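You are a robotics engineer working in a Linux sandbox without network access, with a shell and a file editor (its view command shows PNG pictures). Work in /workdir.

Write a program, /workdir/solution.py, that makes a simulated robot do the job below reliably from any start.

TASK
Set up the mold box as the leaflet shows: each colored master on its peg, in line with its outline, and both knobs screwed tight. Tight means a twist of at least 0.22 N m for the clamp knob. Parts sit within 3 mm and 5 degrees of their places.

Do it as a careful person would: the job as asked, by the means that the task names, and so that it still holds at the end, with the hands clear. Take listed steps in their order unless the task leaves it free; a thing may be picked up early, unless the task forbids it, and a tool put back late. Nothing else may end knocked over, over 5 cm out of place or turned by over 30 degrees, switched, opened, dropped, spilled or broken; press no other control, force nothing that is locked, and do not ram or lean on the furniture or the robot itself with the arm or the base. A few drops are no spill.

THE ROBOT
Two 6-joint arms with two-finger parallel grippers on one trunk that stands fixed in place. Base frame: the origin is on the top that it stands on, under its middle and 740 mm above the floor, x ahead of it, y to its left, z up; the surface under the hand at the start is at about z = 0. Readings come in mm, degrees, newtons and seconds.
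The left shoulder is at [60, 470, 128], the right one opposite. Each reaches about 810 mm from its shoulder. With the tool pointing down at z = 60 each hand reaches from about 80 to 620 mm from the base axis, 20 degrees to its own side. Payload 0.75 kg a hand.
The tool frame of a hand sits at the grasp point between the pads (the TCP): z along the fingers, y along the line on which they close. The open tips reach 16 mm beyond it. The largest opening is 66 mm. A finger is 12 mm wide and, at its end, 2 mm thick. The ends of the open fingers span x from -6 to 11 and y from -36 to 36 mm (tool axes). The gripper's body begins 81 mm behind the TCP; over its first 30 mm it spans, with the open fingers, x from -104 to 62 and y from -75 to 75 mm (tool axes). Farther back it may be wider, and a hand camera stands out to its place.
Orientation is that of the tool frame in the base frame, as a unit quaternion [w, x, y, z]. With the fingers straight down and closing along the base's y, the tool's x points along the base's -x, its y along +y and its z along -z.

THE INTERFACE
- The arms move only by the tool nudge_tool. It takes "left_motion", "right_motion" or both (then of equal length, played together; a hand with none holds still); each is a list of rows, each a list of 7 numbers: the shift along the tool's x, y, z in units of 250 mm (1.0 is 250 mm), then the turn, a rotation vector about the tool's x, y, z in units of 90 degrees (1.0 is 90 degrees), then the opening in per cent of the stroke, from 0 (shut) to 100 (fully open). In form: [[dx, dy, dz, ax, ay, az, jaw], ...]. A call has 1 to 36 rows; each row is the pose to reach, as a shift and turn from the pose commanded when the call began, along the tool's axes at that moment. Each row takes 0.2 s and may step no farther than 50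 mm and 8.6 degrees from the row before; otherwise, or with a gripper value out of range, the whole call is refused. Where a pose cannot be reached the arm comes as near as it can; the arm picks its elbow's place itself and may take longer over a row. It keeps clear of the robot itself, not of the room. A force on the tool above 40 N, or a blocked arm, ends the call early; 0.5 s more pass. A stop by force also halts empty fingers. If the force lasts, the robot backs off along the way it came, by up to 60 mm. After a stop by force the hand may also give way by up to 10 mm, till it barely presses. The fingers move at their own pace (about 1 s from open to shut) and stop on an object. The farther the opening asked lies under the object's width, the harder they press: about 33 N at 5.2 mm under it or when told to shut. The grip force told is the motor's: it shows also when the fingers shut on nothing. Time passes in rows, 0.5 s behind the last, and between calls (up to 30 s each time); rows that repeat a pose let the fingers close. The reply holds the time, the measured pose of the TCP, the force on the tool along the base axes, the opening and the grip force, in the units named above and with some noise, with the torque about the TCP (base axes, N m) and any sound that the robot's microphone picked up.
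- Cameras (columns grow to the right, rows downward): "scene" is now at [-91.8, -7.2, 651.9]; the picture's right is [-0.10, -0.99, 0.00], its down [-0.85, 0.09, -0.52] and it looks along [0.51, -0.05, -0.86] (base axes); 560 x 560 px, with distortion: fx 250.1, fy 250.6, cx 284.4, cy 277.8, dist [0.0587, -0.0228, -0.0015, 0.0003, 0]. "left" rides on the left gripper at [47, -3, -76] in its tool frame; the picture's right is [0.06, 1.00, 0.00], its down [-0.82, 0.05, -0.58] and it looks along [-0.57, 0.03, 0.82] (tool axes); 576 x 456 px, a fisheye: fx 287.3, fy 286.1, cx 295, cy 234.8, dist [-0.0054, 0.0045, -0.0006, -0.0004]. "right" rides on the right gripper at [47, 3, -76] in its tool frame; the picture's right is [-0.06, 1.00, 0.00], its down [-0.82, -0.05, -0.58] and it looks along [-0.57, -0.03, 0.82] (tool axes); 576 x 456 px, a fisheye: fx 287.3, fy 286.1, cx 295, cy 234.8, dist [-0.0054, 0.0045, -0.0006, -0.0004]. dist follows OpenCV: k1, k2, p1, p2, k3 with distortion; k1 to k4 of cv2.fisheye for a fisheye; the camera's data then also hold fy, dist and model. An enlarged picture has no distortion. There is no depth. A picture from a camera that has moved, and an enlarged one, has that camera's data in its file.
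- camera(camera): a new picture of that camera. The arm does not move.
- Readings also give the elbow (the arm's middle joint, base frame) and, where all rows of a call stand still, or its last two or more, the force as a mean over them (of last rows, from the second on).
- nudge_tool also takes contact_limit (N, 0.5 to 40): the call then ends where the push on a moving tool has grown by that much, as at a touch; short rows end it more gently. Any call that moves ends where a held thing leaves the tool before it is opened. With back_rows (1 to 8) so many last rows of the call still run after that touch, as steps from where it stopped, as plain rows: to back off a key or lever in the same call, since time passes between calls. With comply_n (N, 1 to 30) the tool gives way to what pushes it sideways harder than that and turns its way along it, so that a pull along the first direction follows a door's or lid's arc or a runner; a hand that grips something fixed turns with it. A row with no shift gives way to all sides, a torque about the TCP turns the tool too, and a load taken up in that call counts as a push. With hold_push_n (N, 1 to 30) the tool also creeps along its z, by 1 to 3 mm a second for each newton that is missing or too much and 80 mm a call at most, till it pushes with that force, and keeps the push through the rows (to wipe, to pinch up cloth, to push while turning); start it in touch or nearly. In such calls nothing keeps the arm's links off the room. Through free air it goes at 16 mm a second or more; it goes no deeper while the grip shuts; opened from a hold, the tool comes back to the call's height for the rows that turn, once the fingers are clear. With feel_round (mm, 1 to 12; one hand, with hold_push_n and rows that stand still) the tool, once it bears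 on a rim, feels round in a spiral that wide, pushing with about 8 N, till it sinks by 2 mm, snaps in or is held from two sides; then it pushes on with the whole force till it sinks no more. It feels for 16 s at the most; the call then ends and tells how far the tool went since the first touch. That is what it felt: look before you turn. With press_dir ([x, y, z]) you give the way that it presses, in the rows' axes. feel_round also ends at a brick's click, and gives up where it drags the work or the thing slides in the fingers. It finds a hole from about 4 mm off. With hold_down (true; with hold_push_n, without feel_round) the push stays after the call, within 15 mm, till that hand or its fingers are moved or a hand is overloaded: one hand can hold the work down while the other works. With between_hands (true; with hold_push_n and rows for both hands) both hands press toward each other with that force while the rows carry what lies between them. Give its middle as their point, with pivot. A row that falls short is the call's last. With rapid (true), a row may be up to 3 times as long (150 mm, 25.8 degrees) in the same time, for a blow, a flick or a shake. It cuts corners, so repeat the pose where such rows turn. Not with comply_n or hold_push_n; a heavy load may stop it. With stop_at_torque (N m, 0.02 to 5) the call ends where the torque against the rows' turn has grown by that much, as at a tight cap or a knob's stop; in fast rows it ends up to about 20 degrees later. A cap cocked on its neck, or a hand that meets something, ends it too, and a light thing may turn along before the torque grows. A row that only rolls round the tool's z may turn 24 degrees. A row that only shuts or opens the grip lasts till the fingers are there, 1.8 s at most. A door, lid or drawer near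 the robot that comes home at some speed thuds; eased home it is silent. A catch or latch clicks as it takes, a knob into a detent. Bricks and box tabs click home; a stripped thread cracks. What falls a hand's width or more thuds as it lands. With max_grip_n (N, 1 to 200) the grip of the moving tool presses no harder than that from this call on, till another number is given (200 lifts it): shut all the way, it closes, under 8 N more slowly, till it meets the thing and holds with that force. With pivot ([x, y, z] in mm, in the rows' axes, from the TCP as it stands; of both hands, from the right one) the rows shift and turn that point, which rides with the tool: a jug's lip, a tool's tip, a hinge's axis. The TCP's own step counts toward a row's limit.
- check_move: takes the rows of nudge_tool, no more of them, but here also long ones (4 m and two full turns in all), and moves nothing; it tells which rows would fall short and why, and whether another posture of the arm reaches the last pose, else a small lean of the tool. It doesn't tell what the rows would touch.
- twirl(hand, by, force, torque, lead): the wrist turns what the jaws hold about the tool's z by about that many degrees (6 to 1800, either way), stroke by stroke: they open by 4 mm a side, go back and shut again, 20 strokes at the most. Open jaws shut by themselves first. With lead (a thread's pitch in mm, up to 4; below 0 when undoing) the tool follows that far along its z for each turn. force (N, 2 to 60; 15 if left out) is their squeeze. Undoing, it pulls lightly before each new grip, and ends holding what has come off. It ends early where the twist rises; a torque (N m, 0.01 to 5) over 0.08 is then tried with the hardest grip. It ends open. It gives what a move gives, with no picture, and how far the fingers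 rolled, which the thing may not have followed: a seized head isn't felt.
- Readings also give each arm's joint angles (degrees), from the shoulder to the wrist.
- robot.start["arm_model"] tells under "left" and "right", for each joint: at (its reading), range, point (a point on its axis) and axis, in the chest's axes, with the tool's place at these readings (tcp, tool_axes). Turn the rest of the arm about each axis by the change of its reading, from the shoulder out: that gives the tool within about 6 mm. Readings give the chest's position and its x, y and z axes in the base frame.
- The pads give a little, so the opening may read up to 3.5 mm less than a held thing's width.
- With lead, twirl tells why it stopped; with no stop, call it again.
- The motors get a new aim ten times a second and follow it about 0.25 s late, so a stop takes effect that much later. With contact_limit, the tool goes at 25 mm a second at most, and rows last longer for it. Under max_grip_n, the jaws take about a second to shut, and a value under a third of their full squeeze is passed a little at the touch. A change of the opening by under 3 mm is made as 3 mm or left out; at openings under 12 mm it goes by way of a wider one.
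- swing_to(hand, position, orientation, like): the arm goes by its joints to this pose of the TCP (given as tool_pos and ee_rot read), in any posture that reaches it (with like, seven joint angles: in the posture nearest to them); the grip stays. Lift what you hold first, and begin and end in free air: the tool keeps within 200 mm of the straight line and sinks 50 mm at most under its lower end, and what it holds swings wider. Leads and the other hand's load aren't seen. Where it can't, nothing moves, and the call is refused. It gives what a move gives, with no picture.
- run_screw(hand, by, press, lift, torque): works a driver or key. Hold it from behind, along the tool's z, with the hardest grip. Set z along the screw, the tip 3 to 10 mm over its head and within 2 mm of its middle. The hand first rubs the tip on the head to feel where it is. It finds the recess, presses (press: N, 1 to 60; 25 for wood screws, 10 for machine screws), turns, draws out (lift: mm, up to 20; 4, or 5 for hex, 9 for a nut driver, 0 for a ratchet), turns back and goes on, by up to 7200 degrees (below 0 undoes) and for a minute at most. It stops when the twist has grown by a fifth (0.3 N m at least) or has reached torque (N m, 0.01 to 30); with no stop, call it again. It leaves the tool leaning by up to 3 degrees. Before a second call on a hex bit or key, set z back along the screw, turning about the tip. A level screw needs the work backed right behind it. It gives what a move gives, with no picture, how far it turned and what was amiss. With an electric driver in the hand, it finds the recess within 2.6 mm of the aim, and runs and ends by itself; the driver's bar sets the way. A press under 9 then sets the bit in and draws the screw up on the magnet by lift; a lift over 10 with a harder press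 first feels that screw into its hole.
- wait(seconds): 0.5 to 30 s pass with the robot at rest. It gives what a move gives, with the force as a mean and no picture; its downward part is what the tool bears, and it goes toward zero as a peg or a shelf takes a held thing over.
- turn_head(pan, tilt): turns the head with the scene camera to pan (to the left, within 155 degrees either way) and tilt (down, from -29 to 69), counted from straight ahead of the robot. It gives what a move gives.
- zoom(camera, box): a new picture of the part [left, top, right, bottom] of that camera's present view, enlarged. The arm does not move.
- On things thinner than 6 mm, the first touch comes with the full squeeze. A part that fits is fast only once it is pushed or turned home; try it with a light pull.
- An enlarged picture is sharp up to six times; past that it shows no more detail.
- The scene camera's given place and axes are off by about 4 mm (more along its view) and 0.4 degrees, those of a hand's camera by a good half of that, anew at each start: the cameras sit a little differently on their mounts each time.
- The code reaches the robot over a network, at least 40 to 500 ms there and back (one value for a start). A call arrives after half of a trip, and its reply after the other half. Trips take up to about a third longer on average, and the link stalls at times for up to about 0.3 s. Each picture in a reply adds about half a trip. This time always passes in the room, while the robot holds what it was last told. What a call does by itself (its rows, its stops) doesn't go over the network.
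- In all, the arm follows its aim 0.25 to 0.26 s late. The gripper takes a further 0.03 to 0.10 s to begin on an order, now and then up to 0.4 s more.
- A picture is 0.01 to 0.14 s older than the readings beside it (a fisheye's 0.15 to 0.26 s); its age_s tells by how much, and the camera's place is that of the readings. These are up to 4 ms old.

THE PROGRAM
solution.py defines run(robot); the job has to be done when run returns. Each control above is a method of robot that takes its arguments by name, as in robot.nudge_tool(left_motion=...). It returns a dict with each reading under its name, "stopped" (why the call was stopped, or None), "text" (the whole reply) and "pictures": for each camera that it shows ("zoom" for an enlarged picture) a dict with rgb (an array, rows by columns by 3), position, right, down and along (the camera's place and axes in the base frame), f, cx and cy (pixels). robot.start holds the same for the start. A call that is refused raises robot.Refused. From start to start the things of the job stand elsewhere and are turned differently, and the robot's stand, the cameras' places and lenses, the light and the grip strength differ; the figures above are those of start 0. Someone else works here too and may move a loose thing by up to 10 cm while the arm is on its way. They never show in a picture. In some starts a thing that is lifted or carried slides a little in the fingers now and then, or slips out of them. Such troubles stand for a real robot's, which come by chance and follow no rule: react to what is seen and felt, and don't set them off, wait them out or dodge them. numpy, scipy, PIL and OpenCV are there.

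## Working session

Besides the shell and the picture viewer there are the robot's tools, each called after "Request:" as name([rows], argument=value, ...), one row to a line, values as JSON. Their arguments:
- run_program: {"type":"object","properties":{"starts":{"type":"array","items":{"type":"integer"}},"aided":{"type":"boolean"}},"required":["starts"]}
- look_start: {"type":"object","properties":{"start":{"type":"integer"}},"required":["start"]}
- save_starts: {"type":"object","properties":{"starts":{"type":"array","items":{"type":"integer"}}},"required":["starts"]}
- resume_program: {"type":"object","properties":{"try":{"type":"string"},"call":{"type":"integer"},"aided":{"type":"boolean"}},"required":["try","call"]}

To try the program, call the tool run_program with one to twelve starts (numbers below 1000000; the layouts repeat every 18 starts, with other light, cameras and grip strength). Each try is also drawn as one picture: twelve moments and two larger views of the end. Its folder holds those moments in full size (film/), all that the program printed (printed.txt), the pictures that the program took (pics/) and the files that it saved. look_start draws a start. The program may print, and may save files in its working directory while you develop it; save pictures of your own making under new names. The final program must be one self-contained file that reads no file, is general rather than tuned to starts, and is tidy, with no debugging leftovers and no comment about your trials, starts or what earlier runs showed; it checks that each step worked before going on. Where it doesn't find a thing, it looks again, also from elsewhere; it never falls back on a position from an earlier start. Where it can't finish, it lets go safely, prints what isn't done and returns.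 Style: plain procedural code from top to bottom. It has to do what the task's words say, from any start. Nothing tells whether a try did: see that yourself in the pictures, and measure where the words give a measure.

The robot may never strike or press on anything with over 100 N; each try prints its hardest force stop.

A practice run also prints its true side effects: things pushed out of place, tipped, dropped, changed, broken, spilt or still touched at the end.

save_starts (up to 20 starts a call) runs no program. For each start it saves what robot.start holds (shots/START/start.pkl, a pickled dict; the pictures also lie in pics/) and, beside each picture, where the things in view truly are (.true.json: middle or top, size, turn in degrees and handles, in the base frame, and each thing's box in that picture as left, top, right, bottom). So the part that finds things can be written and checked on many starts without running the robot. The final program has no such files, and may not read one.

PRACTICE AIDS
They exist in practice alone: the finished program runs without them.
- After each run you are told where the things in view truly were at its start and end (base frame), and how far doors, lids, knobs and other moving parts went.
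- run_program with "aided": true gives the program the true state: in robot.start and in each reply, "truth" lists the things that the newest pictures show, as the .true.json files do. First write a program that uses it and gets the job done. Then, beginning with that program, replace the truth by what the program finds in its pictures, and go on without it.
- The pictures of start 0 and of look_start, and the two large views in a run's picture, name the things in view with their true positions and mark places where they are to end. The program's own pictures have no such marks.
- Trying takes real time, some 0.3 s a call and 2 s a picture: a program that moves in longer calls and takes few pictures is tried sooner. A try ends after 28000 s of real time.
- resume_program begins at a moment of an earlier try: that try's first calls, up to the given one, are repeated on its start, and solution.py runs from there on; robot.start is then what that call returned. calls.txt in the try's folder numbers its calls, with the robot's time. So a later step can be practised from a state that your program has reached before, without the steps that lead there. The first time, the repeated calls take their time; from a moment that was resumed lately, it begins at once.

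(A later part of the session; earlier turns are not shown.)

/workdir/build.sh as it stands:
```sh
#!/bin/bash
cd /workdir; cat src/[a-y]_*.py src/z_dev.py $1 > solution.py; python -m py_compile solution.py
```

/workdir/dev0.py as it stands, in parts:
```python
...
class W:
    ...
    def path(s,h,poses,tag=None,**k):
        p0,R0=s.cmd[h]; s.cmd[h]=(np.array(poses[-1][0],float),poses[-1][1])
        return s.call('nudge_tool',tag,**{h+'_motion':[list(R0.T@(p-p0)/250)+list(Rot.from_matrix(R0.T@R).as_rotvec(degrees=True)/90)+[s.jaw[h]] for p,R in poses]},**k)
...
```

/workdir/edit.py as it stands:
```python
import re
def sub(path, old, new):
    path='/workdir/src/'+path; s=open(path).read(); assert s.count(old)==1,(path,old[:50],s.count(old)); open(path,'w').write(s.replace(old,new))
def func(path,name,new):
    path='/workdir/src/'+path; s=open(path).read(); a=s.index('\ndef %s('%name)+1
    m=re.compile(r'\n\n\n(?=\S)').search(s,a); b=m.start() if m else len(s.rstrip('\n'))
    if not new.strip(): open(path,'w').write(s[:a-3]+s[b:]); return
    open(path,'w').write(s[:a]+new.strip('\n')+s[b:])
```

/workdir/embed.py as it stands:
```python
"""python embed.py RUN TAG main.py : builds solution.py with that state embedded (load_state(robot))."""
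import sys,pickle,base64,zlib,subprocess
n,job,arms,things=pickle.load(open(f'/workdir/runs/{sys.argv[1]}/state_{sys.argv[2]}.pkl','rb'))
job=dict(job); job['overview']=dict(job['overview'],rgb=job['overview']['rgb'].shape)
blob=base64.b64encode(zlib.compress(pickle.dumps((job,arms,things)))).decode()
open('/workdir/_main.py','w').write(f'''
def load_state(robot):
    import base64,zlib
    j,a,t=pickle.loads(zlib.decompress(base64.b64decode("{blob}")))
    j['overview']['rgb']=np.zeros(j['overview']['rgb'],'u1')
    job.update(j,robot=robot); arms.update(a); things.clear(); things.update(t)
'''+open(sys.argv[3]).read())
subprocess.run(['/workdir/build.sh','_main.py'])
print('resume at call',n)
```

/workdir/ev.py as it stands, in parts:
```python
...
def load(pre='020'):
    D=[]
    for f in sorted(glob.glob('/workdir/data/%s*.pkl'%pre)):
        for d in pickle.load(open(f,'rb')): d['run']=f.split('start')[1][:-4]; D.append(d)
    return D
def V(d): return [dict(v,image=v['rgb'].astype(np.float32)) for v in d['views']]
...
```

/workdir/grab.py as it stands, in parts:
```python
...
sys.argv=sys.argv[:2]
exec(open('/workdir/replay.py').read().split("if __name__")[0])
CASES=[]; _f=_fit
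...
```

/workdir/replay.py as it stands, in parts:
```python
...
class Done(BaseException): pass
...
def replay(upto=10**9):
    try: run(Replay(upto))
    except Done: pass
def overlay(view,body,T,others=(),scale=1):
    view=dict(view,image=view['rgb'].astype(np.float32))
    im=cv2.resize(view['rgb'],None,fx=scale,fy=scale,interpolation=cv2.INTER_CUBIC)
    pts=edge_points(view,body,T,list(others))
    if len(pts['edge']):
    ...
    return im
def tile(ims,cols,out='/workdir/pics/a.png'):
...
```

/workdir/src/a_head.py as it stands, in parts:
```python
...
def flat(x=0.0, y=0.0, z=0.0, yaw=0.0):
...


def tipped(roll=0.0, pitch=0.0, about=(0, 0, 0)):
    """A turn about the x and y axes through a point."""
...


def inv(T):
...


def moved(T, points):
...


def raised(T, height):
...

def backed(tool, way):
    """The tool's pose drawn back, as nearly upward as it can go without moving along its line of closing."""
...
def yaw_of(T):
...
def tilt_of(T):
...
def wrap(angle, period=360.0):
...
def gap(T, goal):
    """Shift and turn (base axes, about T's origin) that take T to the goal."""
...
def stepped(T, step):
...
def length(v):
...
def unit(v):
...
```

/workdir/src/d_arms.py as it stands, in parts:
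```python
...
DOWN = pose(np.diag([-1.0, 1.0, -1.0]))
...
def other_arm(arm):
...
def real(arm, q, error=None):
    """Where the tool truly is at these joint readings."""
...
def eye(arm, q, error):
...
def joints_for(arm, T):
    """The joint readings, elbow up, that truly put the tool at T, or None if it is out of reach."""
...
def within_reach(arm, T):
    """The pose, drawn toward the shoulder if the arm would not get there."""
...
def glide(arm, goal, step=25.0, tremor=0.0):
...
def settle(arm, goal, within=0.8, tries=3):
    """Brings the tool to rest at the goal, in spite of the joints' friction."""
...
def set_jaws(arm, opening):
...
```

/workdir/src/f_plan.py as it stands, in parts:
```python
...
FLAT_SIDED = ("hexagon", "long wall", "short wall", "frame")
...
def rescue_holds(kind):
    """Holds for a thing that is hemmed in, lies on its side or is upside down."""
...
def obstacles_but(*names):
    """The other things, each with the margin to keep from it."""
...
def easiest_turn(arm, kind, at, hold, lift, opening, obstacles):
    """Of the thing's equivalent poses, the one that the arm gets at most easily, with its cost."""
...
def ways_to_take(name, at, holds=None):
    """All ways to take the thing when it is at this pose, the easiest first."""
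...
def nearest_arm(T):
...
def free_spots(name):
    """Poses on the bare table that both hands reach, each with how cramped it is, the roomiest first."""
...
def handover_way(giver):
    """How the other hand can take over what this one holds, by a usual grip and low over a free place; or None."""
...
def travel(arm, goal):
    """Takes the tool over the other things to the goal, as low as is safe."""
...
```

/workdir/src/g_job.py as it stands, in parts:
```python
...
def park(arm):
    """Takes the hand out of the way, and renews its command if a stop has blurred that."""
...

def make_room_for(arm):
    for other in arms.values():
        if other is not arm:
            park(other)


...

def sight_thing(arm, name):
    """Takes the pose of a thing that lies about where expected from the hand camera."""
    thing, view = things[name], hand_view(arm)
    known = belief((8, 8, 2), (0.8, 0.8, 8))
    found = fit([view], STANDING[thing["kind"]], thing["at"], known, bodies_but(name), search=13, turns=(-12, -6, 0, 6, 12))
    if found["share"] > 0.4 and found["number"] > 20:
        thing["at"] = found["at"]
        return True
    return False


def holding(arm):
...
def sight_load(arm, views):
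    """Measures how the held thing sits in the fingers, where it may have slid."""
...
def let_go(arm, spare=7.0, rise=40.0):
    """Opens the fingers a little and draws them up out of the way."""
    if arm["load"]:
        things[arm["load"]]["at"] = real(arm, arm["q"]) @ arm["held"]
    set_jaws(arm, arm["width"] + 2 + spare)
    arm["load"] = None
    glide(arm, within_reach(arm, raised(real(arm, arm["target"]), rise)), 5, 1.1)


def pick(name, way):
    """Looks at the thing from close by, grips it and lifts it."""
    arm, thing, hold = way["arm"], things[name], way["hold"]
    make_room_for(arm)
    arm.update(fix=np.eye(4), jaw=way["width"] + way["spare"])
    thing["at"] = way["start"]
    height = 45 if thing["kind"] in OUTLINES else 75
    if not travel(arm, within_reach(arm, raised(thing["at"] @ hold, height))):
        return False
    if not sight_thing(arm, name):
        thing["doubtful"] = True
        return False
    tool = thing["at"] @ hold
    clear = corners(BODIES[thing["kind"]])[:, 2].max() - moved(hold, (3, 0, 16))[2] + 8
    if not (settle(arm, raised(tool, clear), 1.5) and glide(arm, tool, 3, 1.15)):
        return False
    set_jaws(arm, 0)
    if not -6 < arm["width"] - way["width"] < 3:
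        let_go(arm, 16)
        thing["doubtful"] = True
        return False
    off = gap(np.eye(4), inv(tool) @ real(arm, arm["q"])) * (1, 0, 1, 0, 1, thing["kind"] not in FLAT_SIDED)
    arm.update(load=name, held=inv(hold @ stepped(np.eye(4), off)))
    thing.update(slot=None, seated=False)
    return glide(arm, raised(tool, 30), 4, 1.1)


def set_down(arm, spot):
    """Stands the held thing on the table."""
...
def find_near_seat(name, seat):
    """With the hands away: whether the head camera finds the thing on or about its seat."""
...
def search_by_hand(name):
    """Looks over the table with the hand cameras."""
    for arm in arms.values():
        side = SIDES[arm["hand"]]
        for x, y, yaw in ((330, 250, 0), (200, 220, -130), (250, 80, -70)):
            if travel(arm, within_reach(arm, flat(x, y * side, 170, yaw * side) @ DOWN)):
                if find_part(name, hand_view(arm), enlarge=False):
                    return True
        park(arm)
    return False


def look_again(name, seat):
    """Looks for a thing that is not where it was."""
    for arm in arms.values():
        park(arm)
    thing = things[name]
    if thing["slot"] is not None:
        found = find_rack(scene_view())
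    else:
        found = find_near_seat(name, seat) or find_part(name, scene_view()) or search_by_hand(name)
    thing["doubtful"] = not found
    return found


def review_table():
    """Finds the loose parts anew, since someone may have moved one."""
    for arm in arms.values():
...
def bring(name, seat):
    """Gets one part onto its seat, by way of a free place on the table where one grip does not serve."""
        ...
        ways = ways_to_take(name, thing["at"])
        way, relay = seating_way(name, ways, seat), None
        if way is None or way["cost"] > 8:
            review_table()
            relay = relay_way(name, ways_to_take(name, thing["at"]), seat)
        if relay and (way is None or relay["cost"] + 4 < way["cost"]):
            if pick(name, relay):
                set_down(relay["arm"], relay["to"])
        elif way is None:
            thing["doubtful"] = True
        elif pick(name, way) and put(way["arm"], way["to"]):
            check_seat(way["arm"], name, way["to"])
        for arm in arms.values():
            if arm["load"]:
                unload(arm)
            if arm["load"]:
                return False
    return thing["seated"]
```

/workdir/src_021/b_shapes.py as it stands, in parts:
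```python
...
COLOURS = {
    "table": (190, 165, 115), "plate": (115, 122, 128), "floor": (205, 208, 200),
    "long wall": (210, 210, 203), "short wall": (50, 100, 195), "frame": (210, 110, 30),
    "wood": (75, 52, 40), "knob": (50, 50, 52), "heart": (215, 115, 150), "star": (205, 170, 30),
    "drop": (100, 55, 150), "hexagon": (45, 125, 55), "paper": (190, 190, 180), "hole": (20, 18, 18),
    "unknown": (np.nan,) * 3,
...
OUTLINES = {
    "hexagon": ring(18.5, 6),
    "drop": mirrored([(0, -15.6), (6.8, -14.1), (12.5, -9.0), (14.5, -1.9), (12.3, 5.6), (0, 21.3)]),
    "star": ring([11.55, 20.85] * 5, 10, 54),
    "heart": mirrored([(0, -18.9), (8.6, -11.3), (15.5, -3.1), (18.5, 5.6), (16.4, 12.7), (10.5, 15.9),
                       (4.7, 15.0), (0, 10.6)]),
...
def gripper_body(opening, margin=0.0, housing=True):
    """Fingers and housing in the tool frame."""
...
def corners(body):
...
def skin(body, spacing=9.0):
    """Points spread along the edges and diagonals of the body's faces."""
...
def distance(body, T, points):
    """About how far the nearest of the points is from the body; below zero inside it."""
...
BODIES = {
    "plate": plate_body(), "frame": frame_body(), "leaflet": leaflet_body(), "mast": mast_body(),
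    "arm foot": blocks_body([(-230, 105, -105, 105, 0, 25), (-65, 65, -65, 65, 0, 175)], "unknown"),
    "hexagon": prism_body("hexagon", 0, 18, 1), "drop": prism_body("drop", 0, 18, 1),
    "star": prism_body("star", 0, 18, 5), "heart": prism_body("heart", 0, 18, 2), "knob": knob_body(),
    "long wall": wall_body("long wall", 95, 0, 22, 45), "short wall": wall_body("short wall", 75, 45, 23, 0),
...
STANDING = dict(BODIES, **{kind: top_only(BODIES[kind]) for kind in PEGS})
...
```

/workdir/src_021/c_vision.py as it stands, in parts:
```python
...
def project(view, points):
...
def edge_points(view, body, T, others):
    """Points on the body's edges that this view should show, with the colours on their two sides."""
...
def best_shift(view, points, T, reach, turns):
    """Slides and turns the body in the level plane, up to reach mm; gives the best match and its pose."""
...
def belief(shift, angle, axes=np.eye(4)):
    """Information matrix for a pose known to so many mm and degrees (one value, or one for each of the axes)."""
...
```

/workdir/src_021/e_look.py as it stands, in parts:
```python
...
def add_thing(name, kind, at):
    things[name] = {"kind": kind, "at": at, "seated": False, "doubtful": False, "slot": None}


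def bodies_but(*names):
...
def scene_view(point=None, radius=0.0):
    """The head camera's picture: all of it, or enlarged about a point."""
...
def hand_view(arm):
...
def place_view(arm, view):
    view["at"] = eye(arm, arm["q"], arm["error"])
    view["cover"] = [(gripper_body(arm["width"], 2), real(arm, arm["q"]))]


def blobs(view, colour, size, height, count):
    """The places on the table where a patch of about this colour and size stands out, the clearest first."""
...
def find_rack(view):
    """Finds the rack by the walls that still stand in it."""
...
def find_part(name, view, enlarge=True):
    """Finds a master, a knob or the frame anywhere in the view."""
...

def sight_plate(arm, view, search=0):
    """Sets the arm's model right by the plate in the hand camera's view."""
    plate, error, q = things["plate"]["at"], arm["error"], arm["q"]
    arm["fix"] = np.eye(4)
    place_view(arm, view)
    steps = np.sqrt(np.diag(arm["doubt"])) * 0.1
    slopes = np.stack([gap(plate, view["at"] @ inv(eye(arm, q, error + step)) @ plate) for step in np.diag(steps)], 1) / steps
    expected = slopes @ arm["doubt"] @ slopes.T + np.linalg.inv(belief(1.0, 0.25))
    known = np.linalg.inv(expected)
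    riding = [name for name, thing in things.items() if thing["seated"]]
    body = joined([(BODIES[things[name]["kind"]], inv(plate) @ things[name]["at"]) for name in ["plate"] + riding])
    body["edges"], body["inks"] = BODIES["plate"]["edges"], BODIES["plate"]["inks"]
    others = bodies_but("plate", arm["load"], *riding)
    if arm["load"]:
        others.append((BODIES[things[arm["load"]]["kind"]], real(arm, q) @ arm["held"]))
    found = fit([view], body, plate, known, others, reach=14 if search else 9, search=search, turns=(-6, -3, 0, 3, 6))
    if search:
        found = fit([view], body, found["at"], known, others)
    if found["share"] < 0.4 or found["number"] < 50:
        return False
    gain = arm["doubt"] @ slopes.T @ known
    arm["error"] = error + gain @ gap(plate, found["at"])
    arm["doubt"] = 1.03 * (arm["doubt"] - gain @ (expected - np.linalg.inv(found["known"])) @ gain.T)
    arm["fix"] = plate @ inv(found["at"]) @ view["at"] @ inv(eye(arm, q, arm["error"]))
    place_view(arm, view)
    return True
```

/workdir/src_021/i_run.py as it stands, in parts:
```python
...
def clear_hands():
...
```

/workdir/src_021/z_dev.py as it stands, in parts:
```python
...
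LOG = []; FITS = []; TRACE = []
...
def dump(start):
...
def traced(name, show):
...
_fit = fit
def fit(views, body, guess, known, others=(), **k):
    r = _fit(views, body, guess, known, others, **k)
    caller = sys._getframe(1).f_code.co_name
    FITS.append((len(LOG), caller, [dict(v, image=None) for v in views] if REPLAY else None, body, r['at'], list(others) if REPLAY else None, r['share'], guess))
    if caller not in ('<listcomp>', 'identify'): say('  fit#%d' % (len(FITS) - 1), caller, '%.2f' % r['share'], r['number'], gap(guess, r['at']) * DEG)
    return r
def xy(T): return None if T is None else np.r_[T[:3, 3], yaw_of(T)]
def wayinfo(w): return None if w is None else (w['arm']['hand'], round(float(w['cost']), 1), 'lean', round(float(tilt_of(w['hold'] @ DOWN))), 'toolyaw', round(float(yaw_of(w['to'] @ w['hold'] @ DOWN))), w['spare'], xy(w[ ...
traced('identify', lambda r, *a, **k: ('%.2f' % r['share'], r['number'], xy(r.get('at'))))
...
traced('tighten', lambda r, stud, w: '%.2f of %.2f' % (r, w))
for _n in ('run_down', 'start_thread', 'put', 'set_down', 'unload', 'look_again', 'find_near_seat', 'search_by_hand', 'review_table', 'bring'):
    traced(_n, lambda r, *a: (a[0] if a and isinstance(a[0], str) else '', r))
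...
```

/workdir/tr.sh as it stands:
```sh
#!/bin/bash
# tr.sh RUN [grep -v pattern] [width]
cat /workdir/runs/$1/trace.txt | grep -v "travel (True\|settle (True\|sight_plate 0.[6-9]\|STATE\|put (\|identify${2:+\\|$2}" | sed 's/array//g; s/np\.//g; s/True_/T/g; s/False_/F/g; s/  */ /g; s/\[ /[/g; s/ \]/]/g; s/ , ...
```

```bash
cd /workdir; python - <<'EOF'
import sys; sys.path.insert(0,'/workdir')
from edit import *
sub('e_look.py','"doubtful": False, "slot": None}','"doubtful": False, "slot": None, "trail": []}')
sub('e_look.py','''    view["cover"] = [(gripper_body(arm["width"], 2), real(arm, arm["q"]))]''',
 '''    view["cover"] = [(gripper_body(each["width"], 2), real(each, each["q"])) for each in arms.values()]''')
sub('e_look.py','''def sight_plate(''','''def without_twins(view, name):
    """The view with the other things of this one's kind painted over."""
    image = view["image"].copy()
    for other, thing in things.items():
        if other != name and thing["kind"] == things[name]["kind"] and thing["at"] is not None:
            shape = cv2.convexHull(project(view, moved(thing["at"], skin(BODIES[thing["kind"]]))).astype(np.int32))
            cv2.fillConvexPoly(image, shape, COLOURS["table"])
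            cv2.polylines(image, [shape], True, COLOURS["table"], 7)
    return dict(view, image=image)


def find_tumbled(name, views, place, turns):
    """Finds a thing that lies in any way near the place, turned from it by one of the turns; the best fit or None."""
    kind, others, plain, ranked = things[name]["kind"], bodies_but(name), without_twins(views[0], name), []
    body, points = BODIES[kind], skin(BODIES[kind])
    for roll in np.arange(0, 360, 22.5 if "wall" in kind else 90):
        for yaw in turns:
            T = place @ flat(yaw=yaw) @ tipped(roll) @ flat(*-points.mean(0))
            T = raised(T, 6 - moved(T, points)[:, 2].min())
            seen = edge_points(plain, body, T, [])
            if len(seen["edge"]) >= 12:
                ranked.append(best_shift(plain, seen, T, 55, (0,)))
    best = None
    for _, T in sorted(ranked, key=lambda entry: -entry[0])[:12]:
        for known, reach in ((belief(10, 10), 12), (belief(6, 6), 8)):
            found = fit(views, body, T, known, others, reach=reach)
            T = found["at"]
        inside = min(distance(other, at, moved(T, points)) for other, at in others)
        if min(inside, moved(T, points)[:, 2].min()) > -5 and found["share"] > 0.45 and found["number"] > 40:
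            best = max(best or found, found, key=lambda found: found["share"] * found["number"])
    return best


def sight_plate(''')

func('g_job.py','make_room_for','')
s=open('src/g_job.py').read(); s=s.replace('make_room_for(arm)','park(other_arm(arm))'); open('src/g_job.py','w').write(s)
s=open('src/h_knobs.py').read(); s=s.replace('make_room_for(arm)','park(other_arm(arm))'); open('src/h_knobs.py','w').write(s)
func('g_job.py','sight_thing','''
def sight_thing(arm, name):
    """Takes the pose of a thing that lies about where expected from the hand camera."""
    thing, view = things[name], hand_view(arm)
    bodies, known = (STANDING, belief((8, 8, 2), (0.8, 0.8, 8))) if tilt_of(thing["at"]) < 4 else (BODIES, belief((8, 8, 4), 4))
    found = fit([view], bodies[thing["kind"]], thing["at"], known, bodies_but(name), search=13, turns=(-12, -6, 0, 6, 12))
    if found["share"] > 0.4 and found["number"] > 20:
        thing["at"] = found["at"]
        return True
    return False
''')
sub('g_job.py','''"""Opens the fingers a little and draws them up out of the way."""''','''"""Opens the fingers a little and draws them out of the way."""''')
sub('g_job.py','''within_reach(arm, raised(real(arm, arm["target"]), rise))''','''within_reach(arm, backed(real(arm, arm["target"]), rise))''')
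func('g_job.py','pick','''
def pick(name, way):
    """Looks at the thing from close by, grips it and lifts it, from where it lies or out of the other hand."""
    arm, other, thing, hold = way["arm"], other_arm(way["arm"]), things[name], way["hold"]
    if not other["load"]:
        park(other)
    arm.update(fix=np.eye(4), jaw=way["width"] + way["spare"])
    thing.update(at=way["start"], doubtful=True)
    height = 45 if thing["kind"] in OUTLINES else 75
    if not (travel(arm, within_reach(arm, backed(thing["at"] @ hold, height))) and sight_thing(arm, name)):
        return False
    tool = thing["at"] @ hold
    outward = (backed(tool, 1) - tool)[:3, 3]
    clear = ((moved(thing["at"], corners(BODIES[thing["kind"]])) - moved(tool, (3, 0, 16))) @ outward).max() + 8
    if not (settle(arm, backed(tool, min(clear, height)), 1.5) and glide(arm, tool, 3, 1.15)):
        return False
    set_jaws(arm, 0)
    if not -6 < arm["width"] - way["width"] < 3:
        let_go(arm, 16)
        return False
    off = gap(np.eye(4), inv(tool) @ real(arm, arm["q"])) * (1, 0, 1, 0, 1, thing["kind"] not in FLAT_SIDED)
    if other["load"]:
        let_go(other, 12, 90)
        park(other)
    arm.update(load=name, held=inv(hold @ stepped(np.eye(4), off)))
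    thing.update(slot=None, seated=False, doubtful=False, trail=[])
    return glide(arm, backed(tool, 30), 4, 1.1)
''')
func('g_job.py','unload','''
def stand_on_table(arm):
    """Stands the held thing upright on a free place, if the hand can."""
    name = arm["load"]
    obstacles = obstacles_but(name)
    for _, spot in free_spots(name)[:150]:
        cost, turned = easiest_turn(arm, things[name]["kind"], spot, inv(arm["held"]), 30, arm["width"] + 14, obstacles)
        if not holding(arm) or (cost < 10 and set_down(arm, turned)):
            break


def hand_over(arm):
    """Passes the held thing to the other hand, which takes it by a usual grip."""
    way = handover_way(arm)
    if way and travel(arm, way["start"] @ inv(arm["held"])) and holding(arm):
        sight_load(arm, [hand_view(arm)])
        pick(arm["load"], dict(way, start=real(arm, arm["q"]) @ arm["held"]))
    if arm["load"]:
        park(other_arm(arm))


def unload(arm):
    """Frees the hand: what it still holds goes upright onto the table, or else back to where it lay."""
    thing = things[arm["load"]]
    lay = thing["at"]
    stand_on_table(arm)
    if arm["load"] and holding(arm):
        hand_over(arm)
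    if arm["load"] and holding(arm):
        set_down(arm, lay)
    if arm["load"] and not holding(arm):
        stop = moved(real(arm, arm["q"]) @ arm["held"], corners(BODIES[thing["kind"]]).mean(0))
        back = (lay[:3, 3] - stop)[:2]
        places = [stop[:2] + unit(back) * min(way, length(back)) for way in (70, 0, 150)]
        thing.update(at=None, doubtful=True, trail=[flat(*place, 0, yaw_of(lay)) for place in places])
        arm["load"] = None
        glide(arm, within_reach(arm, raised(real(arm, arm["target"]), 40)), 8)


def unload_both():
    """Frees both hands, also where one passes its load to the other; False if that fails."""
    for arm in [*arms.values()] * 2:
        if arm["load"]:
            unload(arm)
    return not any(arm["load"] for arm in arms.values())
''')
sub('g_job.py','''def look_again(''','''def views_over(place):
    """Two pictures of the place from above by a hand camera, best with their wide side along its x."""
    for arm in (nearest_arm(place), other_arm(nearest_arm(place))):
        for yaw in sorted((90, -90, 0, 180), key=lambda yaw: abs(wrap(yaw_of(place) + yaw)) + 200 * (abs(yaw) != 90)):
            tools = [place @ flat(yaw=yaw) @ tipped(pitch=lean) @ flat(z=170) @ DOWN for lean in (8, -16)]
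            if all(joints_for(arm, tool) is not None for tool in tools):
                park(other_arm(arm))
                arm.update(fix=np.eye(4), jaw=66.0)
                return [hand_view(arm) for tool in tools if travel(arm, tool)]
    return []


def find_fallen(name):
    """Looks from close by for a thing that may lie in any way: under the way it was carried, and where its colour shows."""
    thing, looked = things[name], []
    size = 10 if thing["kind"] in OUTLINES else 25
    places = thing["trail"] + [flat(*place) for place in blobs(scene_view(), thing["kind"], size, 10, 3)]
    for place in places:
        if all(length((place - other)[:3, 3]) > 35 for other, _ in looked):
            looked.append((place, views_over(place)))
            found = looked[-1][1] and find_tumbled(name, looked[-1][1], place, np.arange(-18, 19, 6))
            if found:
                thing["at"] = found["at"]
                return True
    return False


def look_again(''')
func('g_job.py','look_again','''
def look_again(name, seat):
    """Looks for a thing that is not where it was."""
    for arm in arms.values():
        park(arm)
    thing = things[name]
    if thing["slot"] is not None:
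        found = find_rack(scene_view())
    elif thing["trail"]:
        found = find_fallen(name)
    else:
        found = find_near_seat(name, seat) or find_part(name, scene_view()) or search_by_hand(name)
    thing["doubtful"] = not found
    return found
''')
sub('g_job.py','''        elif way is None:
            thing["doubtful"] = True
''','''        elif way is None:
            ways = ways_to_take(name, thing["at"], rescue_holds(thing["kind"]))
            thing["doubtful"] = not (ways and pick(name, ways[0]))
''')
sub('g_job.py','''        for arm in arms.values():
            if arm["load"]:
                unload(arm)
            if arm["load"]:
                return False
''','''        if not unload_both():
            return False
''')
sub('i_run.py','''    for arm in arms.values():
        if arm["load"]:
            unload(arm)
''','''    unload_both()
    for arm in arms.values():
''')
sub('z_dev.py','''def wayinfo(w): return None if w is None else (w['arm']['hand'], round(float(w['cost']), 1), 'lean', round(float(tilt_of(w['hold'] @ DOWN))), 'toolyaw', round(float(yaw_of(w['to'] @ w['hold'] @ DOWN))), w['spare'], xy(w['to']))''',
'''def wayinfo(w): return None if w is None else (w['arm']['hand'], round(float(w['cost']), 1), w['hold'][:3, 3].round(), 'lean', round(float(tilt_of(w['hold'] @ DOWN))), w['spare'], xy(w.get('to', w['start'])))
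def rpy(T): return None if T is None else np.r_[T[:3, 3], Rotation.from_matrix(T[:3, :3]).as_euler('ZYX', degrees=True)]
traced('find_tumbled', lambda r, name, views, place, *a: (xy(place), r and ('%.2f' % r['share'], r['number'], rpy(r['at']))))
traced('handover_way', lambda r, *a: wayinfo(r))''')
sub('z_dev.py',"('<listcomp>', 'identify')","('<listcomp>', 'identify', 'find_tumbled')")
sub('z_dev.py',"'review_table', 'bring')","'review_table', 'bring', 'hand_over', 'stand_on_table', 'find_fallen')")
s=open('embed.py').read().replace("things.update(t)\n","things.update(t)\n    for x in things.values(): x.setdefault('trail',[])\n"); open('embed.py','w').write(s)
EOF
cat > main5.py <<'EOF'
def dev_main(robot):
    load_state(robot)
    plate = things["plate"]["at"]
    seats = {"long wall 2": plate @ flat(0, 54.5, 10), "long wall 1": plate @ flat(0, -54.5, 10),
             "short wall 2": plate @ flat(74.5, 0, 10, 90), "short wall 1": plate @ flat(-74.5, 0, 10, 90), "frame": plate @ flat(0, 0, 55)}
    name = next(n for n in seats if not things[n]['seated'])
    bring(name, seats[name])
    clear_hands()
EOF
python embed.py 021_start42 longwall1 main5.py; ls runs/020_start23/*.pkl runs/020_start28/*.pkl; python summ.py 020_start23; python summ.py 020_start28
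```

```text
resume at call 185
runs/020_start23/log.pkl
runs/020_start23/state_drop.pkl
runs/020_start23/state_heart.pkl
runs/020_start23/state_hexagon.pkl
runs/020_start23/state_longwall2.pkl
runs/020_start23/state_star.pkl
runs/020_start28/log.pkl
runs/020_start28/state_drop.pkl
runs/020_start28/state_heart.pkl
runs/020_start28/state_hexagon.pkl
runs/020_start28/state_longwall1.pkl
runs/020_start28/state_longwall2.pkl
runs/020_start28/state_star.pkl
23 |he p3 |dr p3 |st p3 |he p5 |lo2 STOP@138:left travel!@138 unload nf look |lo2!pick@152 nf look! nf look! nf look! nf look! nf look |lo2!pick@241
28 |he p3 |dr p3 seat!@83 look |st p3 |he p3 |lo2 STOP@137:left travel!@137 unload nf look |lo2 p6! p6! p6! down unload |lo2 p6! p6! p6! down unload |lo2 p6! p6! p5! down unload |lo2 p3 |lo1!pick@405 look! look |lo1!pick@412 look |lo1!pick@417 look! look! look |lo1!pick@426
```

Request:
resume_program(try="021_start42", call=185)

```text
start 42: the program ran to its end; ended at 634 s after 47 calls; force stops 0; side effects: none; picture: runs/024_start42/film.png
truly, at the start (base frame, mm): heart master middle [547.0, -447.0, 9.0], turned 59.0 degrees; star master middle [359.0, 117.0, 9.0], turned -35.0 degrees; drop master middle [141.0, -211.0, 9.0], turned 68.0 degrees; hexagon master middle [447.0, -244.0, 9.0], turned 147.0 degrees; long wall middle [169.0, 235.0, 29.0], turned -72.0 degrees; short wall middle [129.0, 222.0, 29.0], turned -72.0 degrees; long wall middle [249.0, 262.0, 29.0], turned -72.0 degrees; short wall middle [209.0, 249.0, 29.0], turned -72.0 degrees; clamp frame middle [331.0, -387.0, 18.0], turned -96.0 degrees; clamp knob middle [443.0, -47.0, 10.0], turned 118.0 degrees; clamp knob middle [179.0, -36.0, 10.0], turned -58.0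 degrees; wall rack middle [189.0, 242.0, 9.0], turned -72.0 degrees; frame rest middle [331.0, -387.0, 7.0], turned -96.0 degrees; leaflet middle [609.0, -85.0, 133.0], turned -92.0 degrees
truly, at the end (base frame, mm): heart master middle [308.0, -16.0, 27.0], turned -90.0 degrees; star master middle [308.0, -82.0, 27.0], turned -18.0 degrees; drop master middle [261.0, -16.0, 27.0], turned -90.0 degrees; hexagon master middle [260.0, -84.0, 27.0], turned 150.0 degrees; long wall middle [231.0, -50.0, 35.0], turned -90.0 degrees; short wall middle [126.0, 222.0, 29.0], turned -72.0 degrees; long wall middle [340.0, -50.0, 35.0], turned -90.0 degrees; short wall middle [286.0, -124.0, 35.0], turned 180.0 degrees; clamp frame middle [331.0, -387.0, 18.0], turned -96.0 degrees; clamp knob middle [443.0, -47.0, 10.0], turned 118.0 degrees; clamp knob middle [179.0, -36.0, 10.0], turned -58.0 degrees; frame rest middle [331.0, -387.0, 7.0], turned -96.0 degrees; wall rack middle [186.0, 242.0, 9.0], turned -72.0 degrees
```

```bash
cd /workdir; ./tr.sh 024_start42 | cut -c1-150 | tail -22; grep -n "22[0-9] \|21[0-9] " runs/024_start42/calls.txt | head -3; sed -n '186,212p' runs/021_start42/calls.txt | tr '\n' ';'
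```

```text
[4] review_table ('', None) 
[4] relay_way ('left', 2.9, ([-19., 0., 35.]), 'lean', 0, 18, ([100., 30., 0., -90.])) 
[6] fit#2 sight_thing 1.00 96 [-2.7 -0.6 0.1 -0.1 -0. 0.2]
[10] pick ('short wall 2', True, ('left', 2.9, ([-19., 0., 35.]), 'lean', 0, 18, ([100., 30., 0., -90.])), 7.3
[12] fit#3 sight_load 1.00 47 [0.5 0.1 0.4 0.3 0. -0.2]
[16] set_down ('', True) 
[19] fit#4 sight_thing 1.00 95 [-1.4 0.1 -0.4 0.3 0.1 -0.1]
[23] pick ('short wall 2', True, ('right', 1.8, ([-22., 0., 36.]), 'lean', 14, 18, ([281., -120.8, 12., -0.3])
[26] fit#6 sight_load 0.76 107 [-0.5 0.8 -0.8 0.6 0.1 0.1]
[31] fit#8 sight_load 0.65 91 [0.2 0.1 -0.2 0.1 -0.1 -0.1]
[34] push 11 [0.1 0.5 34.9 -0.3 0.2 -0.] F [1.5 3.7 -0.2] w 7.3
[35] push 12 [-0.9 -0.6 21.6 -0.1 0. -0.1] F [-0.6 -1.9 -1.6] w 7.3
[36] push 12 [3.4 1.2 18.4 0.9 -0.7 0.1] F [-1.1 -1.8 11.1] w 7.3
[37] push 6 [3.4 1.2 18.3 0.8 -0.8 -0.1] F [-2.5 -2.9 13.5] w 7.3
[39] push 41 [0.1 -0.3 14.5 0.1 -0. 0.3] F [-1.8 -3. -1.4] w 7.3
[40] push 11 [0.2 0.5 2.2 -0.3 0.2 -0.2] F [1. 2.7 2.5] w 7.3
[41] push 9 [1.7 1. -1.1 0.5 -0.3 0.1] F [-2. -6. 2.6] w 7.3
[42] push 5 [1.8 0.9 -1.3 0.4 -0.3 0.1] F [0.4 0.4 5.] w 7.3
[42] press_home (True, ([1.8, 0.9, -1.3, 0.4, -0.3, 0.1])) 
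[46] fit#10 check_seat 0.83 120 [0.9 -0.4 0.1 -0.4 0.1 -0.1]
[46] check_seat ('short wall 2', True, ([0.9, -0.4, 0.1, -0.4, 0.1, -0.1])) 
[46] bring ('short wall 2', True) (3.3s)
210:210 572.7 s camera
211:211 573.1 s zoom
212:212 577.8 s nudge_tool
186 509.4 s nudge_tool;187 509.6 s camera;188 509.8 s zoom;189 510.1 s zoom;190 515.2 s nudge_tool;191 515.4 s camera;192 520.4 s nudge_tool;193 523.9 s nudge_tool;194 525.5 s nudge_tool;195 528.2 s nudge_tool;196 532.6 s nudge_tool;197 532.7 s camera;198 537.4 s nudge_tool;199 540.2 s nudge_tool;200 542.5 s nudge_tool;201 545.2 s nudge_tool;202 550.0 s nudge_tool;203 554.9 s nudge_tool;204 555.1 s camera;205 560.2 s nudge_tool;206 563.4 s nudge_tool;207 565.0 s nudge_tool;208 567.7 s nudge_tool;209 569.9 s nudge_tool;210 571.9 s nudge_tool;211 576.2 s nudge_tool;212 577.1 s swing_to;
```

```bash
cd /workdir; cat > mkstate.py <<'EOF'
"""python mkstate.py RUN CALL: replays the run up to that call and saves state_cCALL.pkl"""
import sys
n=int(sys.argv[2]); sys.argv=sys.argv[:2]; __name__='x'
exec(open('/workdir/replay.py').read())
replay(n)
pickle.dump((n,{k:v for k,v in job.items() if k!='robot'},arms,things),open(run_dir+f'/state_c{n}.pkl','wb'))
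print({h:(a['load'],a['width'],a['lost']) for h,a in arms.items()}, TRACE[-2:])
EOF
grep STOP runs/021_start42/trace.txt | cut -c1-80; (python mkstate.py 021_start42 209 | cut -c1-300 &  python mkstate.py 020_start23 138 | cut -c1-300; wait; python mkstate.py 020_start28 137 | cut -c1-300)
cat > main5.py <<'EOF'
def dev_main(robot):
    load_state(robot)
    plate = things["plate"]["at"]
    seats = {"long wall 2": plate @ flat(0, 54.5, 10), "long wall 1": plate @ flat(0, -54.5, 10),
             "short wall 2": plate @ flat(74.5, 0, 10, 90), "short wall 1": plate @ flat(-74.5, 0, 10, 90), "frame": plate @ flat(0, 0, 55)}
    name = next(n for n in seats if not things[n]['seated'])
    unload_both()
    bring(name, seats[name])
    clear_hands()
EOF
python embed.py 021_start42 c209 main5.py
```

```text
{'left': (None, 0.0, True), 'right': (None, 44.8, False)} ["[138] travel (False, 'left', array([343.4,  20.7,  81.3]), array([ -37.1, -206.1,  -42.2])) ", "[138] put ('', False) "]
{'left': (None, 0.0, True), 'right': (None, 44.9, False)} ["[137] travel (False, 'left', array([335.1,  21.2,  82.6]), array([ -21.2, -143.1,  -42.9])) ", "[137] put ('', False) "]grep: runs/021_start42/trace.txt: No such file or directory
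Traceback (most recent call last):
  File "/workdir/mkstate.py", line 5, in <module>
    replay(n)
    ~~~~~~^^^
  File "<string>", line 24, in replay
  File "<string>", line 11, in __init__
FileNotFoundError: [Errno 2] No such file or directory: '/workdir/runs/021_start42/log.pkl'
Traceback (most recent call last):
  File "/workdir/embed.py", line 3, in <module>
    n,job,arms,things=pickle.load(open(f'/workdir/runs/{sys.argv[1]}/state_{sys.argv[2]}.pkl','rb'))
                                  ~~~~^^^^^^^^^^^^^^^^^^^^^^^^^^^^^^^^^^^^^^^^^^^^^^^^^^^^^^^^^^^^^
FileNotFoundError: [Errno 2] No such file or directory: '/workdir/runs/021_start42/state_c209.pkl'
```

```bash
cd /workdir; cat > mkstate.py <<'EOF'
"""python mkstate.py RUN CALL [offset]: replays the run up to that call and saves state_cCALL.pkl"""
import sys
n=int(sys.argv[2]); off=int(sys.argv[3]) if len(sys.argv)>3 else 0; sys.argv=sys.argv[:2]; __name__='x'
exec(open('/workdir/replay.py').read())
_unload=unload
def unload(arm):
    if len(LOG)>=n-off: raise Done()
    _unload(arm)
replay(n-off)
pickle.dump((n,{k:v for k,v in job.items() if k!='robot'},arms,things),open(run_dir+f'/state_c{n}.pkl','wb'))
print({h:(a['load'],a['width'],a['lost']) for h,a in arms.items()}, TRACE[-2:])
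EOF
(python mkstate.py 022_start42 209 185 | cut -c1-300 &  python mkstate.py 020_start23 138 | cut -c1-300; wait; python mkstate.py 020_start28 137 | cut -c1-300);  python embed.py 022_start42 c209 main5.py
```

```text
{'left': (None, 21.4, False), 'right': ('short wall 2', 0.0, True)} ["[24] travel (False, 'right', array([ 260.2, -120.7,  112.7]), array([ 145.7, -115.3,  -18.1])) ", "[24] put ('', False) "]
{'left': ('long wall 2', 0.0, True), 'right': (None, 44.8, False)} ["[138] travel (False, 'left', array([343.4,  20.7,  81.3]), array([ -37.1, -206.1,  -42.2])) ", "[138] put ('', False) "]
{'left': ('long wall 2', 0.0, True), 'right': (None, 44.9, False)} ["[137] travel (False, 'left', array([335.1,  21.2,  82.6]), array([ -21.2, -143.1,  -42.9])) ", "[137] put ('', False) "]
resume at call 209
```

Request:
resume_program(try="022_start42", call=209)

```text
start 42: the program ran to its end; ended at 1032 s after 105 calls; force stops 0; side effects: none; picture: runs/025_start42/film.png
truly, at the start (base frame, mm): heart master middle [547.0, -447.0, 9.0], turned 59.0 degrees; star master middle [359.0, 117.0, 9.0], turned -35.0 degrees; drop master middle [141.0, -211.0, 9.0], turned 68.0 degrees; hexagon master middle [447.0, -244.0, 9.0], turned 147.0 degrees; long wall middle [169.0, 235.0, 29.0], turned -72.0 degrees; short wall middle [129.0, 222.0, 29.0], turned -72.0 degrees; long wall middle [249.0, 262.0, 29.0], turned -72.0 degrees; short wall middle [209.0, 249.0, 29.0], turned -72.0 degrees; clamp frame middle [331.0, -387.0, 18.0], turned -96.0 degrees; clamp knob middle [443.0, -47.0, 10.0], turned 118.0 degrees; clamp knob middle [179.0, -36.0, 10.0], turned -58.0 degrees; wall rack middle [189.0, 242.0, 9.0], turned -72.0 degrees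; frame rest middle [331.0, -387.0, 7.0], turned -96.0 degrees; leaflet middle [609.0, -85.0, 133.0], turned -92.0 degrees
truly, at the end (base frame, mm): heart master middle [308.0, -16.0, 27.0], turned -90.0 degrees; star master middle [308.0, -82.0, 27.0], turned -18.0 degrees; drop master middle [261.0, -16.0, 27.0], turned -90.0 degrees; hexagon master middle [260.0, -84.0, 27.0], turned 150.0 degrees; long wall middle [231.0, -50.0, 35.0], turned -90.0 degrees; short wall middle [126.0, 221.0, 29.0], turned -71.0 degrees; long wall middle [340.0, -50.0, 35.0], turned -90.0 degrees; short wall middle [233.0, -366.0, 17.0], turned 170.0 degrees; clamp frame middle [361.0, -389.0, 12.0], turned -92.0 degrees; clamp knob middle [443.0, -47.0, 10.0], turned 118.0 degrees; clamp knob middle [179.0, -36.0, 10.0], turned -58.0 degrees; frame rest middle [331.0, -387.0, 7.0], turned -96.0 degrees; wall rack middle [186.0, 242.0, 9.0], turned -71.0 degrees
```

```bash
cd /workdir; ./tr.sh 025_start42 "" 170 | head -70
```

```text
[0] stand_on_table ('', None) 
[1] unload ('', None) 
[2] STOP nudge_tool None clock: 578.4 left_tool_pos: [301.3, 395.8, 242.2] left_ee_rot: [0.002, 0.011, 1.0, -0.003] left_force: [-0.9, 0.1, 0.2] left_wrist_torque: [0.0, 
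[2] travel (False, 'right', ([300., -400., 240.]), ([308.6, -93.4, 28.1])) 
[6] travel (F, 'left', ([52.4, 28.8, 163.4]), ([-74.4, 2.1, -11.2])) 
[6] find_tumbled (([99.2, 28.8, 0., 90.1]), None) (6.6s)
[11] find_tumbled (([441., -585.5, 0., 0.]), None) (7.2s)
[15] find_tumbled (([547.7, -573.8, 0., 0.]), None) (7.6s)
[20] find_tumbled (([136.1, 229.2, 0., 0.]), None) (7.6s)
[20] find_fallen ('short wall 2', False) (29.8s)
[20] look_again ('short wall 2', False) (29.9s)
[24] travel (F, 'left', ([52.4, 28.8, 163.4]), ([-72.5, 1., -13.1])) 
[24] find_tumbled (([99.2, 28.8, 0., 90.1]), None) (7.2s)
[29] find_tumbled (([243.4, -369.6, 0., 0.]), None) (7.5s)
[34] find_tumbled (([136.1, 229.2, 0., 0.]), None) (7.6s)
[34] find_fallen ('short wall 2', False) (23.2s)
[34] look_again ('short wall 2', False) (23.2s)
[38] travel (F, 'left', ([52.4, 28.8, 163.4]), ([-73., 4.3, -12.8])) 
[38] find_tumbled (([99.2, 28.8, 0., 90.1]), None) (6.5s)
[43] find_tumbled (([243.5, -369.6, 0., 0.]), None) (7.3s)
[48] find_tumbled (([135.8, 230.1, 0., 0.]), None) (7.1s)
[48] find_fallen ('short wall 2', False) (21.6s)
[48] look_again ('short wall 2', False) (21.6s)
[52] travel (F, 'left', ([52.4, 28.8, 163.4]), ([-72.9, 1.8, -12.6])) 
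[52] find_tumbled (([99.2, 28.8, 0., 90.1]), None) (5.7s)
[57] find_tumbled (([243.5, -369.6, 0., 0.]), None) (7.6s)
[62] find_tumbled (([135.9, 229.6, 0., 0.]), None) (7.3s)
[62] find_fallen ('short wall 2', False) (21.3s)
[62] look_again ('short wall 2', False) (21.4s)
[66] travel (F, 'left', ([52.4, 28.8, 163.4]), ([-71.2, 0.4, -12.9])) 
[66] find_tumbled (([99.2, 28.8, 0., 90.1]), None) (6.3s)
[71] find_tumbled (([243.6, -369.6, 0., 0.]), None) (7.4s)
[76] find_tumbled (([136.2, 229.1, 0., 0.]), None) (8.1s)
[76] find_fallen ('short wall 2', False) (22.6s)
[76] look_again ('short wall 2', False) (22.7s)
[80] travel (F, 'left', ([52.4, 28.8, 163.4]), ([-73.6, 0.7, -14.])) 
[80] find_tumbled (([99.2, 28.8, 0., 90.1]), None) (6.1s)
[85] find_tumbled (([246.4, -370.2, 0., 0.]), None) (8.0s)
[90] find_tumbled (([136.1, 229.1, 0., 0.]), None) (8.0s)
[90] find_fallen ('short wall 2', False) (22.9s)
[90] look_again ('short wall 2', False) (23.0s)
[94] travel (F, 'left', ([52.4, 28.8, 163.4]), ([-71.4, 2.2, -13.4])) 
[94] find_tumbled (([99.2, 28.8, 0., 90.1]), None) (6.8s)
[99] find_tumbled (([243.6, -369.6, 0., 0.]), None) (8.0s)
[104] find_tumbled (([136., 229.6, 0., 0.]), None) (7.4s)
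[104] find_fallen ('short wall 2', False) (23.0s)
[104] look_again ('short wall 2', False) (23.1s)
[104] bring ('short wall 2', False) (164.9s)
```

View /workdir/runs/025_start42/film.png

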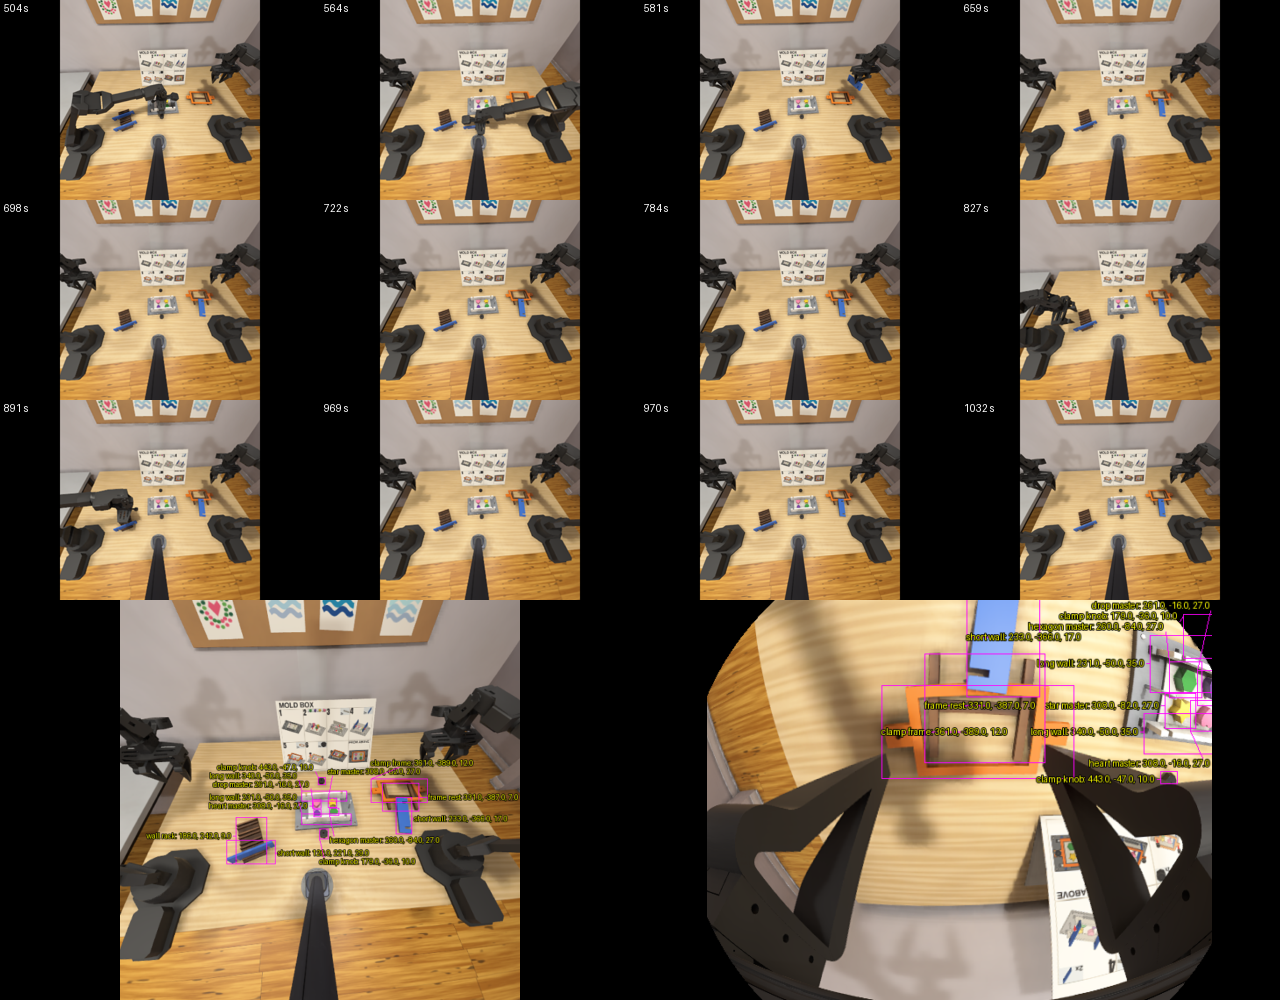

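```bash
cd /workdir; ls runs/025_start42/film runs/022_start42/film; python - <<'EOF'
import pickle,numpy as np
s,L=pickle.load(open('runs/025_start42/log.pkl','rb'))
for n,k,r in L[:6]: print(n, {a:(len(b) if isinstance(b,list) else b) for a,b in k.items()}, r['right_tool_pos'], r['right_width'], r['right_grip_force'], r['right_force'], r['text'][-160:].replace('\n',' ') if 'sound' in r['text'].lower() or 'thud' in r['text'] else '')
print(L[1][2]['text'][:900])
s,L=pickle.load(open('runs/022_start42/log.pkl','rb'))
for n,k,r in L[-4:]: print(n, r['right_tool_pos'], r['right_width'], r['right_grip_force'], r['right_force'], 'thud' in r['text'])
EOF
```

```text
runs/022_start42/film:
00_0s.png
01_29s.png
02_60s.png
03_86s.png
04_122s.png
05_159s.png
06_206s.png
07_263s.png
08_336s.png
09_397s.png
10_494s.png
11_573s.png

runs/025_start42/film:
00_504s.png
01_564s.png
02_581s.png
03_659s.png
04_698s.png
05_722s.png
06_784s.png
07_827s.png
08_891s.png
09_969s.png
10_970s.png
11_1032s.png
nudge_tool {'right_motion': 7} [262.9, -124.1, 157.8] 7.3 23.3 [-0.4, 0.1, -3.9] 
nudge_tool {'right_motion': 18} [-3.1, -305.8, 208.5] 7.3 22.8 [-0.5, 3.4, 2.7] 
swing_to {'hand': 'right', 'position': 3, 'like': 7, 'orientation': 4} [302.5, -404.4, 236.3] 7.3 23.3 [-5.4, -0.4, -3.6] Traceback (most recent call last):
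  File "<stdin>", line 3, in <module>
KeyError: 'right_tool_pos'
```

```bash
cd /workdir; cat > grab2.py <<'EOF'
"""python grab2.py RUN [upto]: saves the inputs of each find_tumbled call to data/T_RUN.pkl"""
import sys
n=int(sys.argv[2]) if len(sys.argv)>2 else 10**9; sys.argv=sys.argv[:2]; __name__='x'
exec(open('/workdir/replay.py').read())
import copy
OUT=[]; _ft=find_tumbled
def find_tumbled(name,views,place,*a):
    OUT.append(dict(name=name,views=[dict(v,image=None) for v in views],place=place,things=copy.deepcopy(things),call=len(LOG)))
    return _ft(name,views,place,*a)
replay(n)
pickle.dump(OUT,open('/workdir/data/T_%s.pkl'%sys.argv[1],'wb')); print([(o['call'],len(o['views'])) for o in OUT])
EOF
python grab2.py 025_start42 30; cat > t35.py <<'EOF'
exec(open('ev.py').read())
import time
def rpy(T): return np.r_[T[:3, 3], Rotation.from_matrix(T[:3, :3]).as_euler('ZYX', degrees=True)]
def case(run,k):
    d=pickle.load(open('data/T_%s.pkl'%run,'rb'))[k]; things.clear(); things.update(d['things']); d['views']=V(d); return d
if __name__=='__main__':
    d=case('025_start42',-1); _fit=fit; F=[]
    def fit(*a,**k):
        r=_fit(*a,**k); F.append((a[2],r)); return r
    t=time.time(); print(find_tumbled(d['name'],d['views'],d['place'],np.arange(-18,19,6)),time.time()-t)
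    pts=skin(BODIES['short wall'])
    for (g,_),(_,r) in zip(F[::2],F[1::2]): print(rpy(g),rpy(r['at']),'%.2f'%r['share'],r['number'],'%.1f'%min(distance(o,at,moved(r['at'],pts)) for o,at in bodies_but(d['name'])))
    b=max((r for _,r in F),key=lambda r:r['share']*r['number'])
    tile([overlay(v,BODIES['short wall'],b['at'],bodies_but(d['name'])) for v in d['views']],2)
EOF
python t35.py
```

```text
[(6, 1), (11, 2), (15, 2), (20, 2), (24, 1), (29, 2)]
None 7.18594765663147
[ 226.1 -384.2    9.7  -12.     0.   -67.5] [ 223.7 -385.6   18.3  -10.2  -10.2  -90.1] 0.86 209 -7.2
[ 225.7 -386.2   10.   -12.     0.   -90. ] [ 223.7 -385.6   18.3  -10.2  -10.2  -90.1] 0.86 209 -7.2
[ 226.1 -384.2   26.9  -12.     0.  -112.5] [ 223.7 -385.6   18.3  -10.2  -10.2  -90.1] 0.86 209 -7.2
[ 233.6 -340.8   10.   -12.     0.    90. ] [ 231.7 -341.3   18.2  -10.2  -10.1   89.5] 0.60 148 -7.2
[ 228.4 -386.6   10.    -6.     0.   -90. ] [ 223.7 -385.6   18.3  -10.2  -10.2  -90.1] 0.86 209 -7.2
[ 233.2 -342.7    9.7  -12.     0.    67.5] [ 231.7 -341.3   18.2  -10.1  -10.1   89.5] 0.60 148 -7.2
[ 233.2 -342.8   26.9  -12.     0.   112.5] [ 231.7 -341.3   18.2  -10.1  -10.1   89.6] 0.59 146 -7.2
[ 225.6 -384.6    9.7   -6.     0.   -67.5] [ 223.7 -385.6   18.3  -10.2  -10.2  -90.1] 0.86 209 -7.2
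[ 228.6 -384.6   26.9   -6.     0.  -112.5] [ 223.7 -385.6   18.3  -10.2  -10.2  -90.1] 0.86 209 -7.2
[ 233.9 -340.3   10.    -6.     0.    90. ] [ 231.7 -341.3   18.2  -10.2  -10.1   89.5] 0.60 148 -7.2
[ 224.3 -381.6    8.8  -12.     0.   -45. ] [ 223.7 -385.5   18.2  -10.2  -10.2  -89.8] 0.87 212 -7.2
[ 243.4 -351.1    6.    -6.     0.     0. ] [ 241.5 -358.5    1.3   -8.     2.8   -9.8] 0.16 37 -1.1
```

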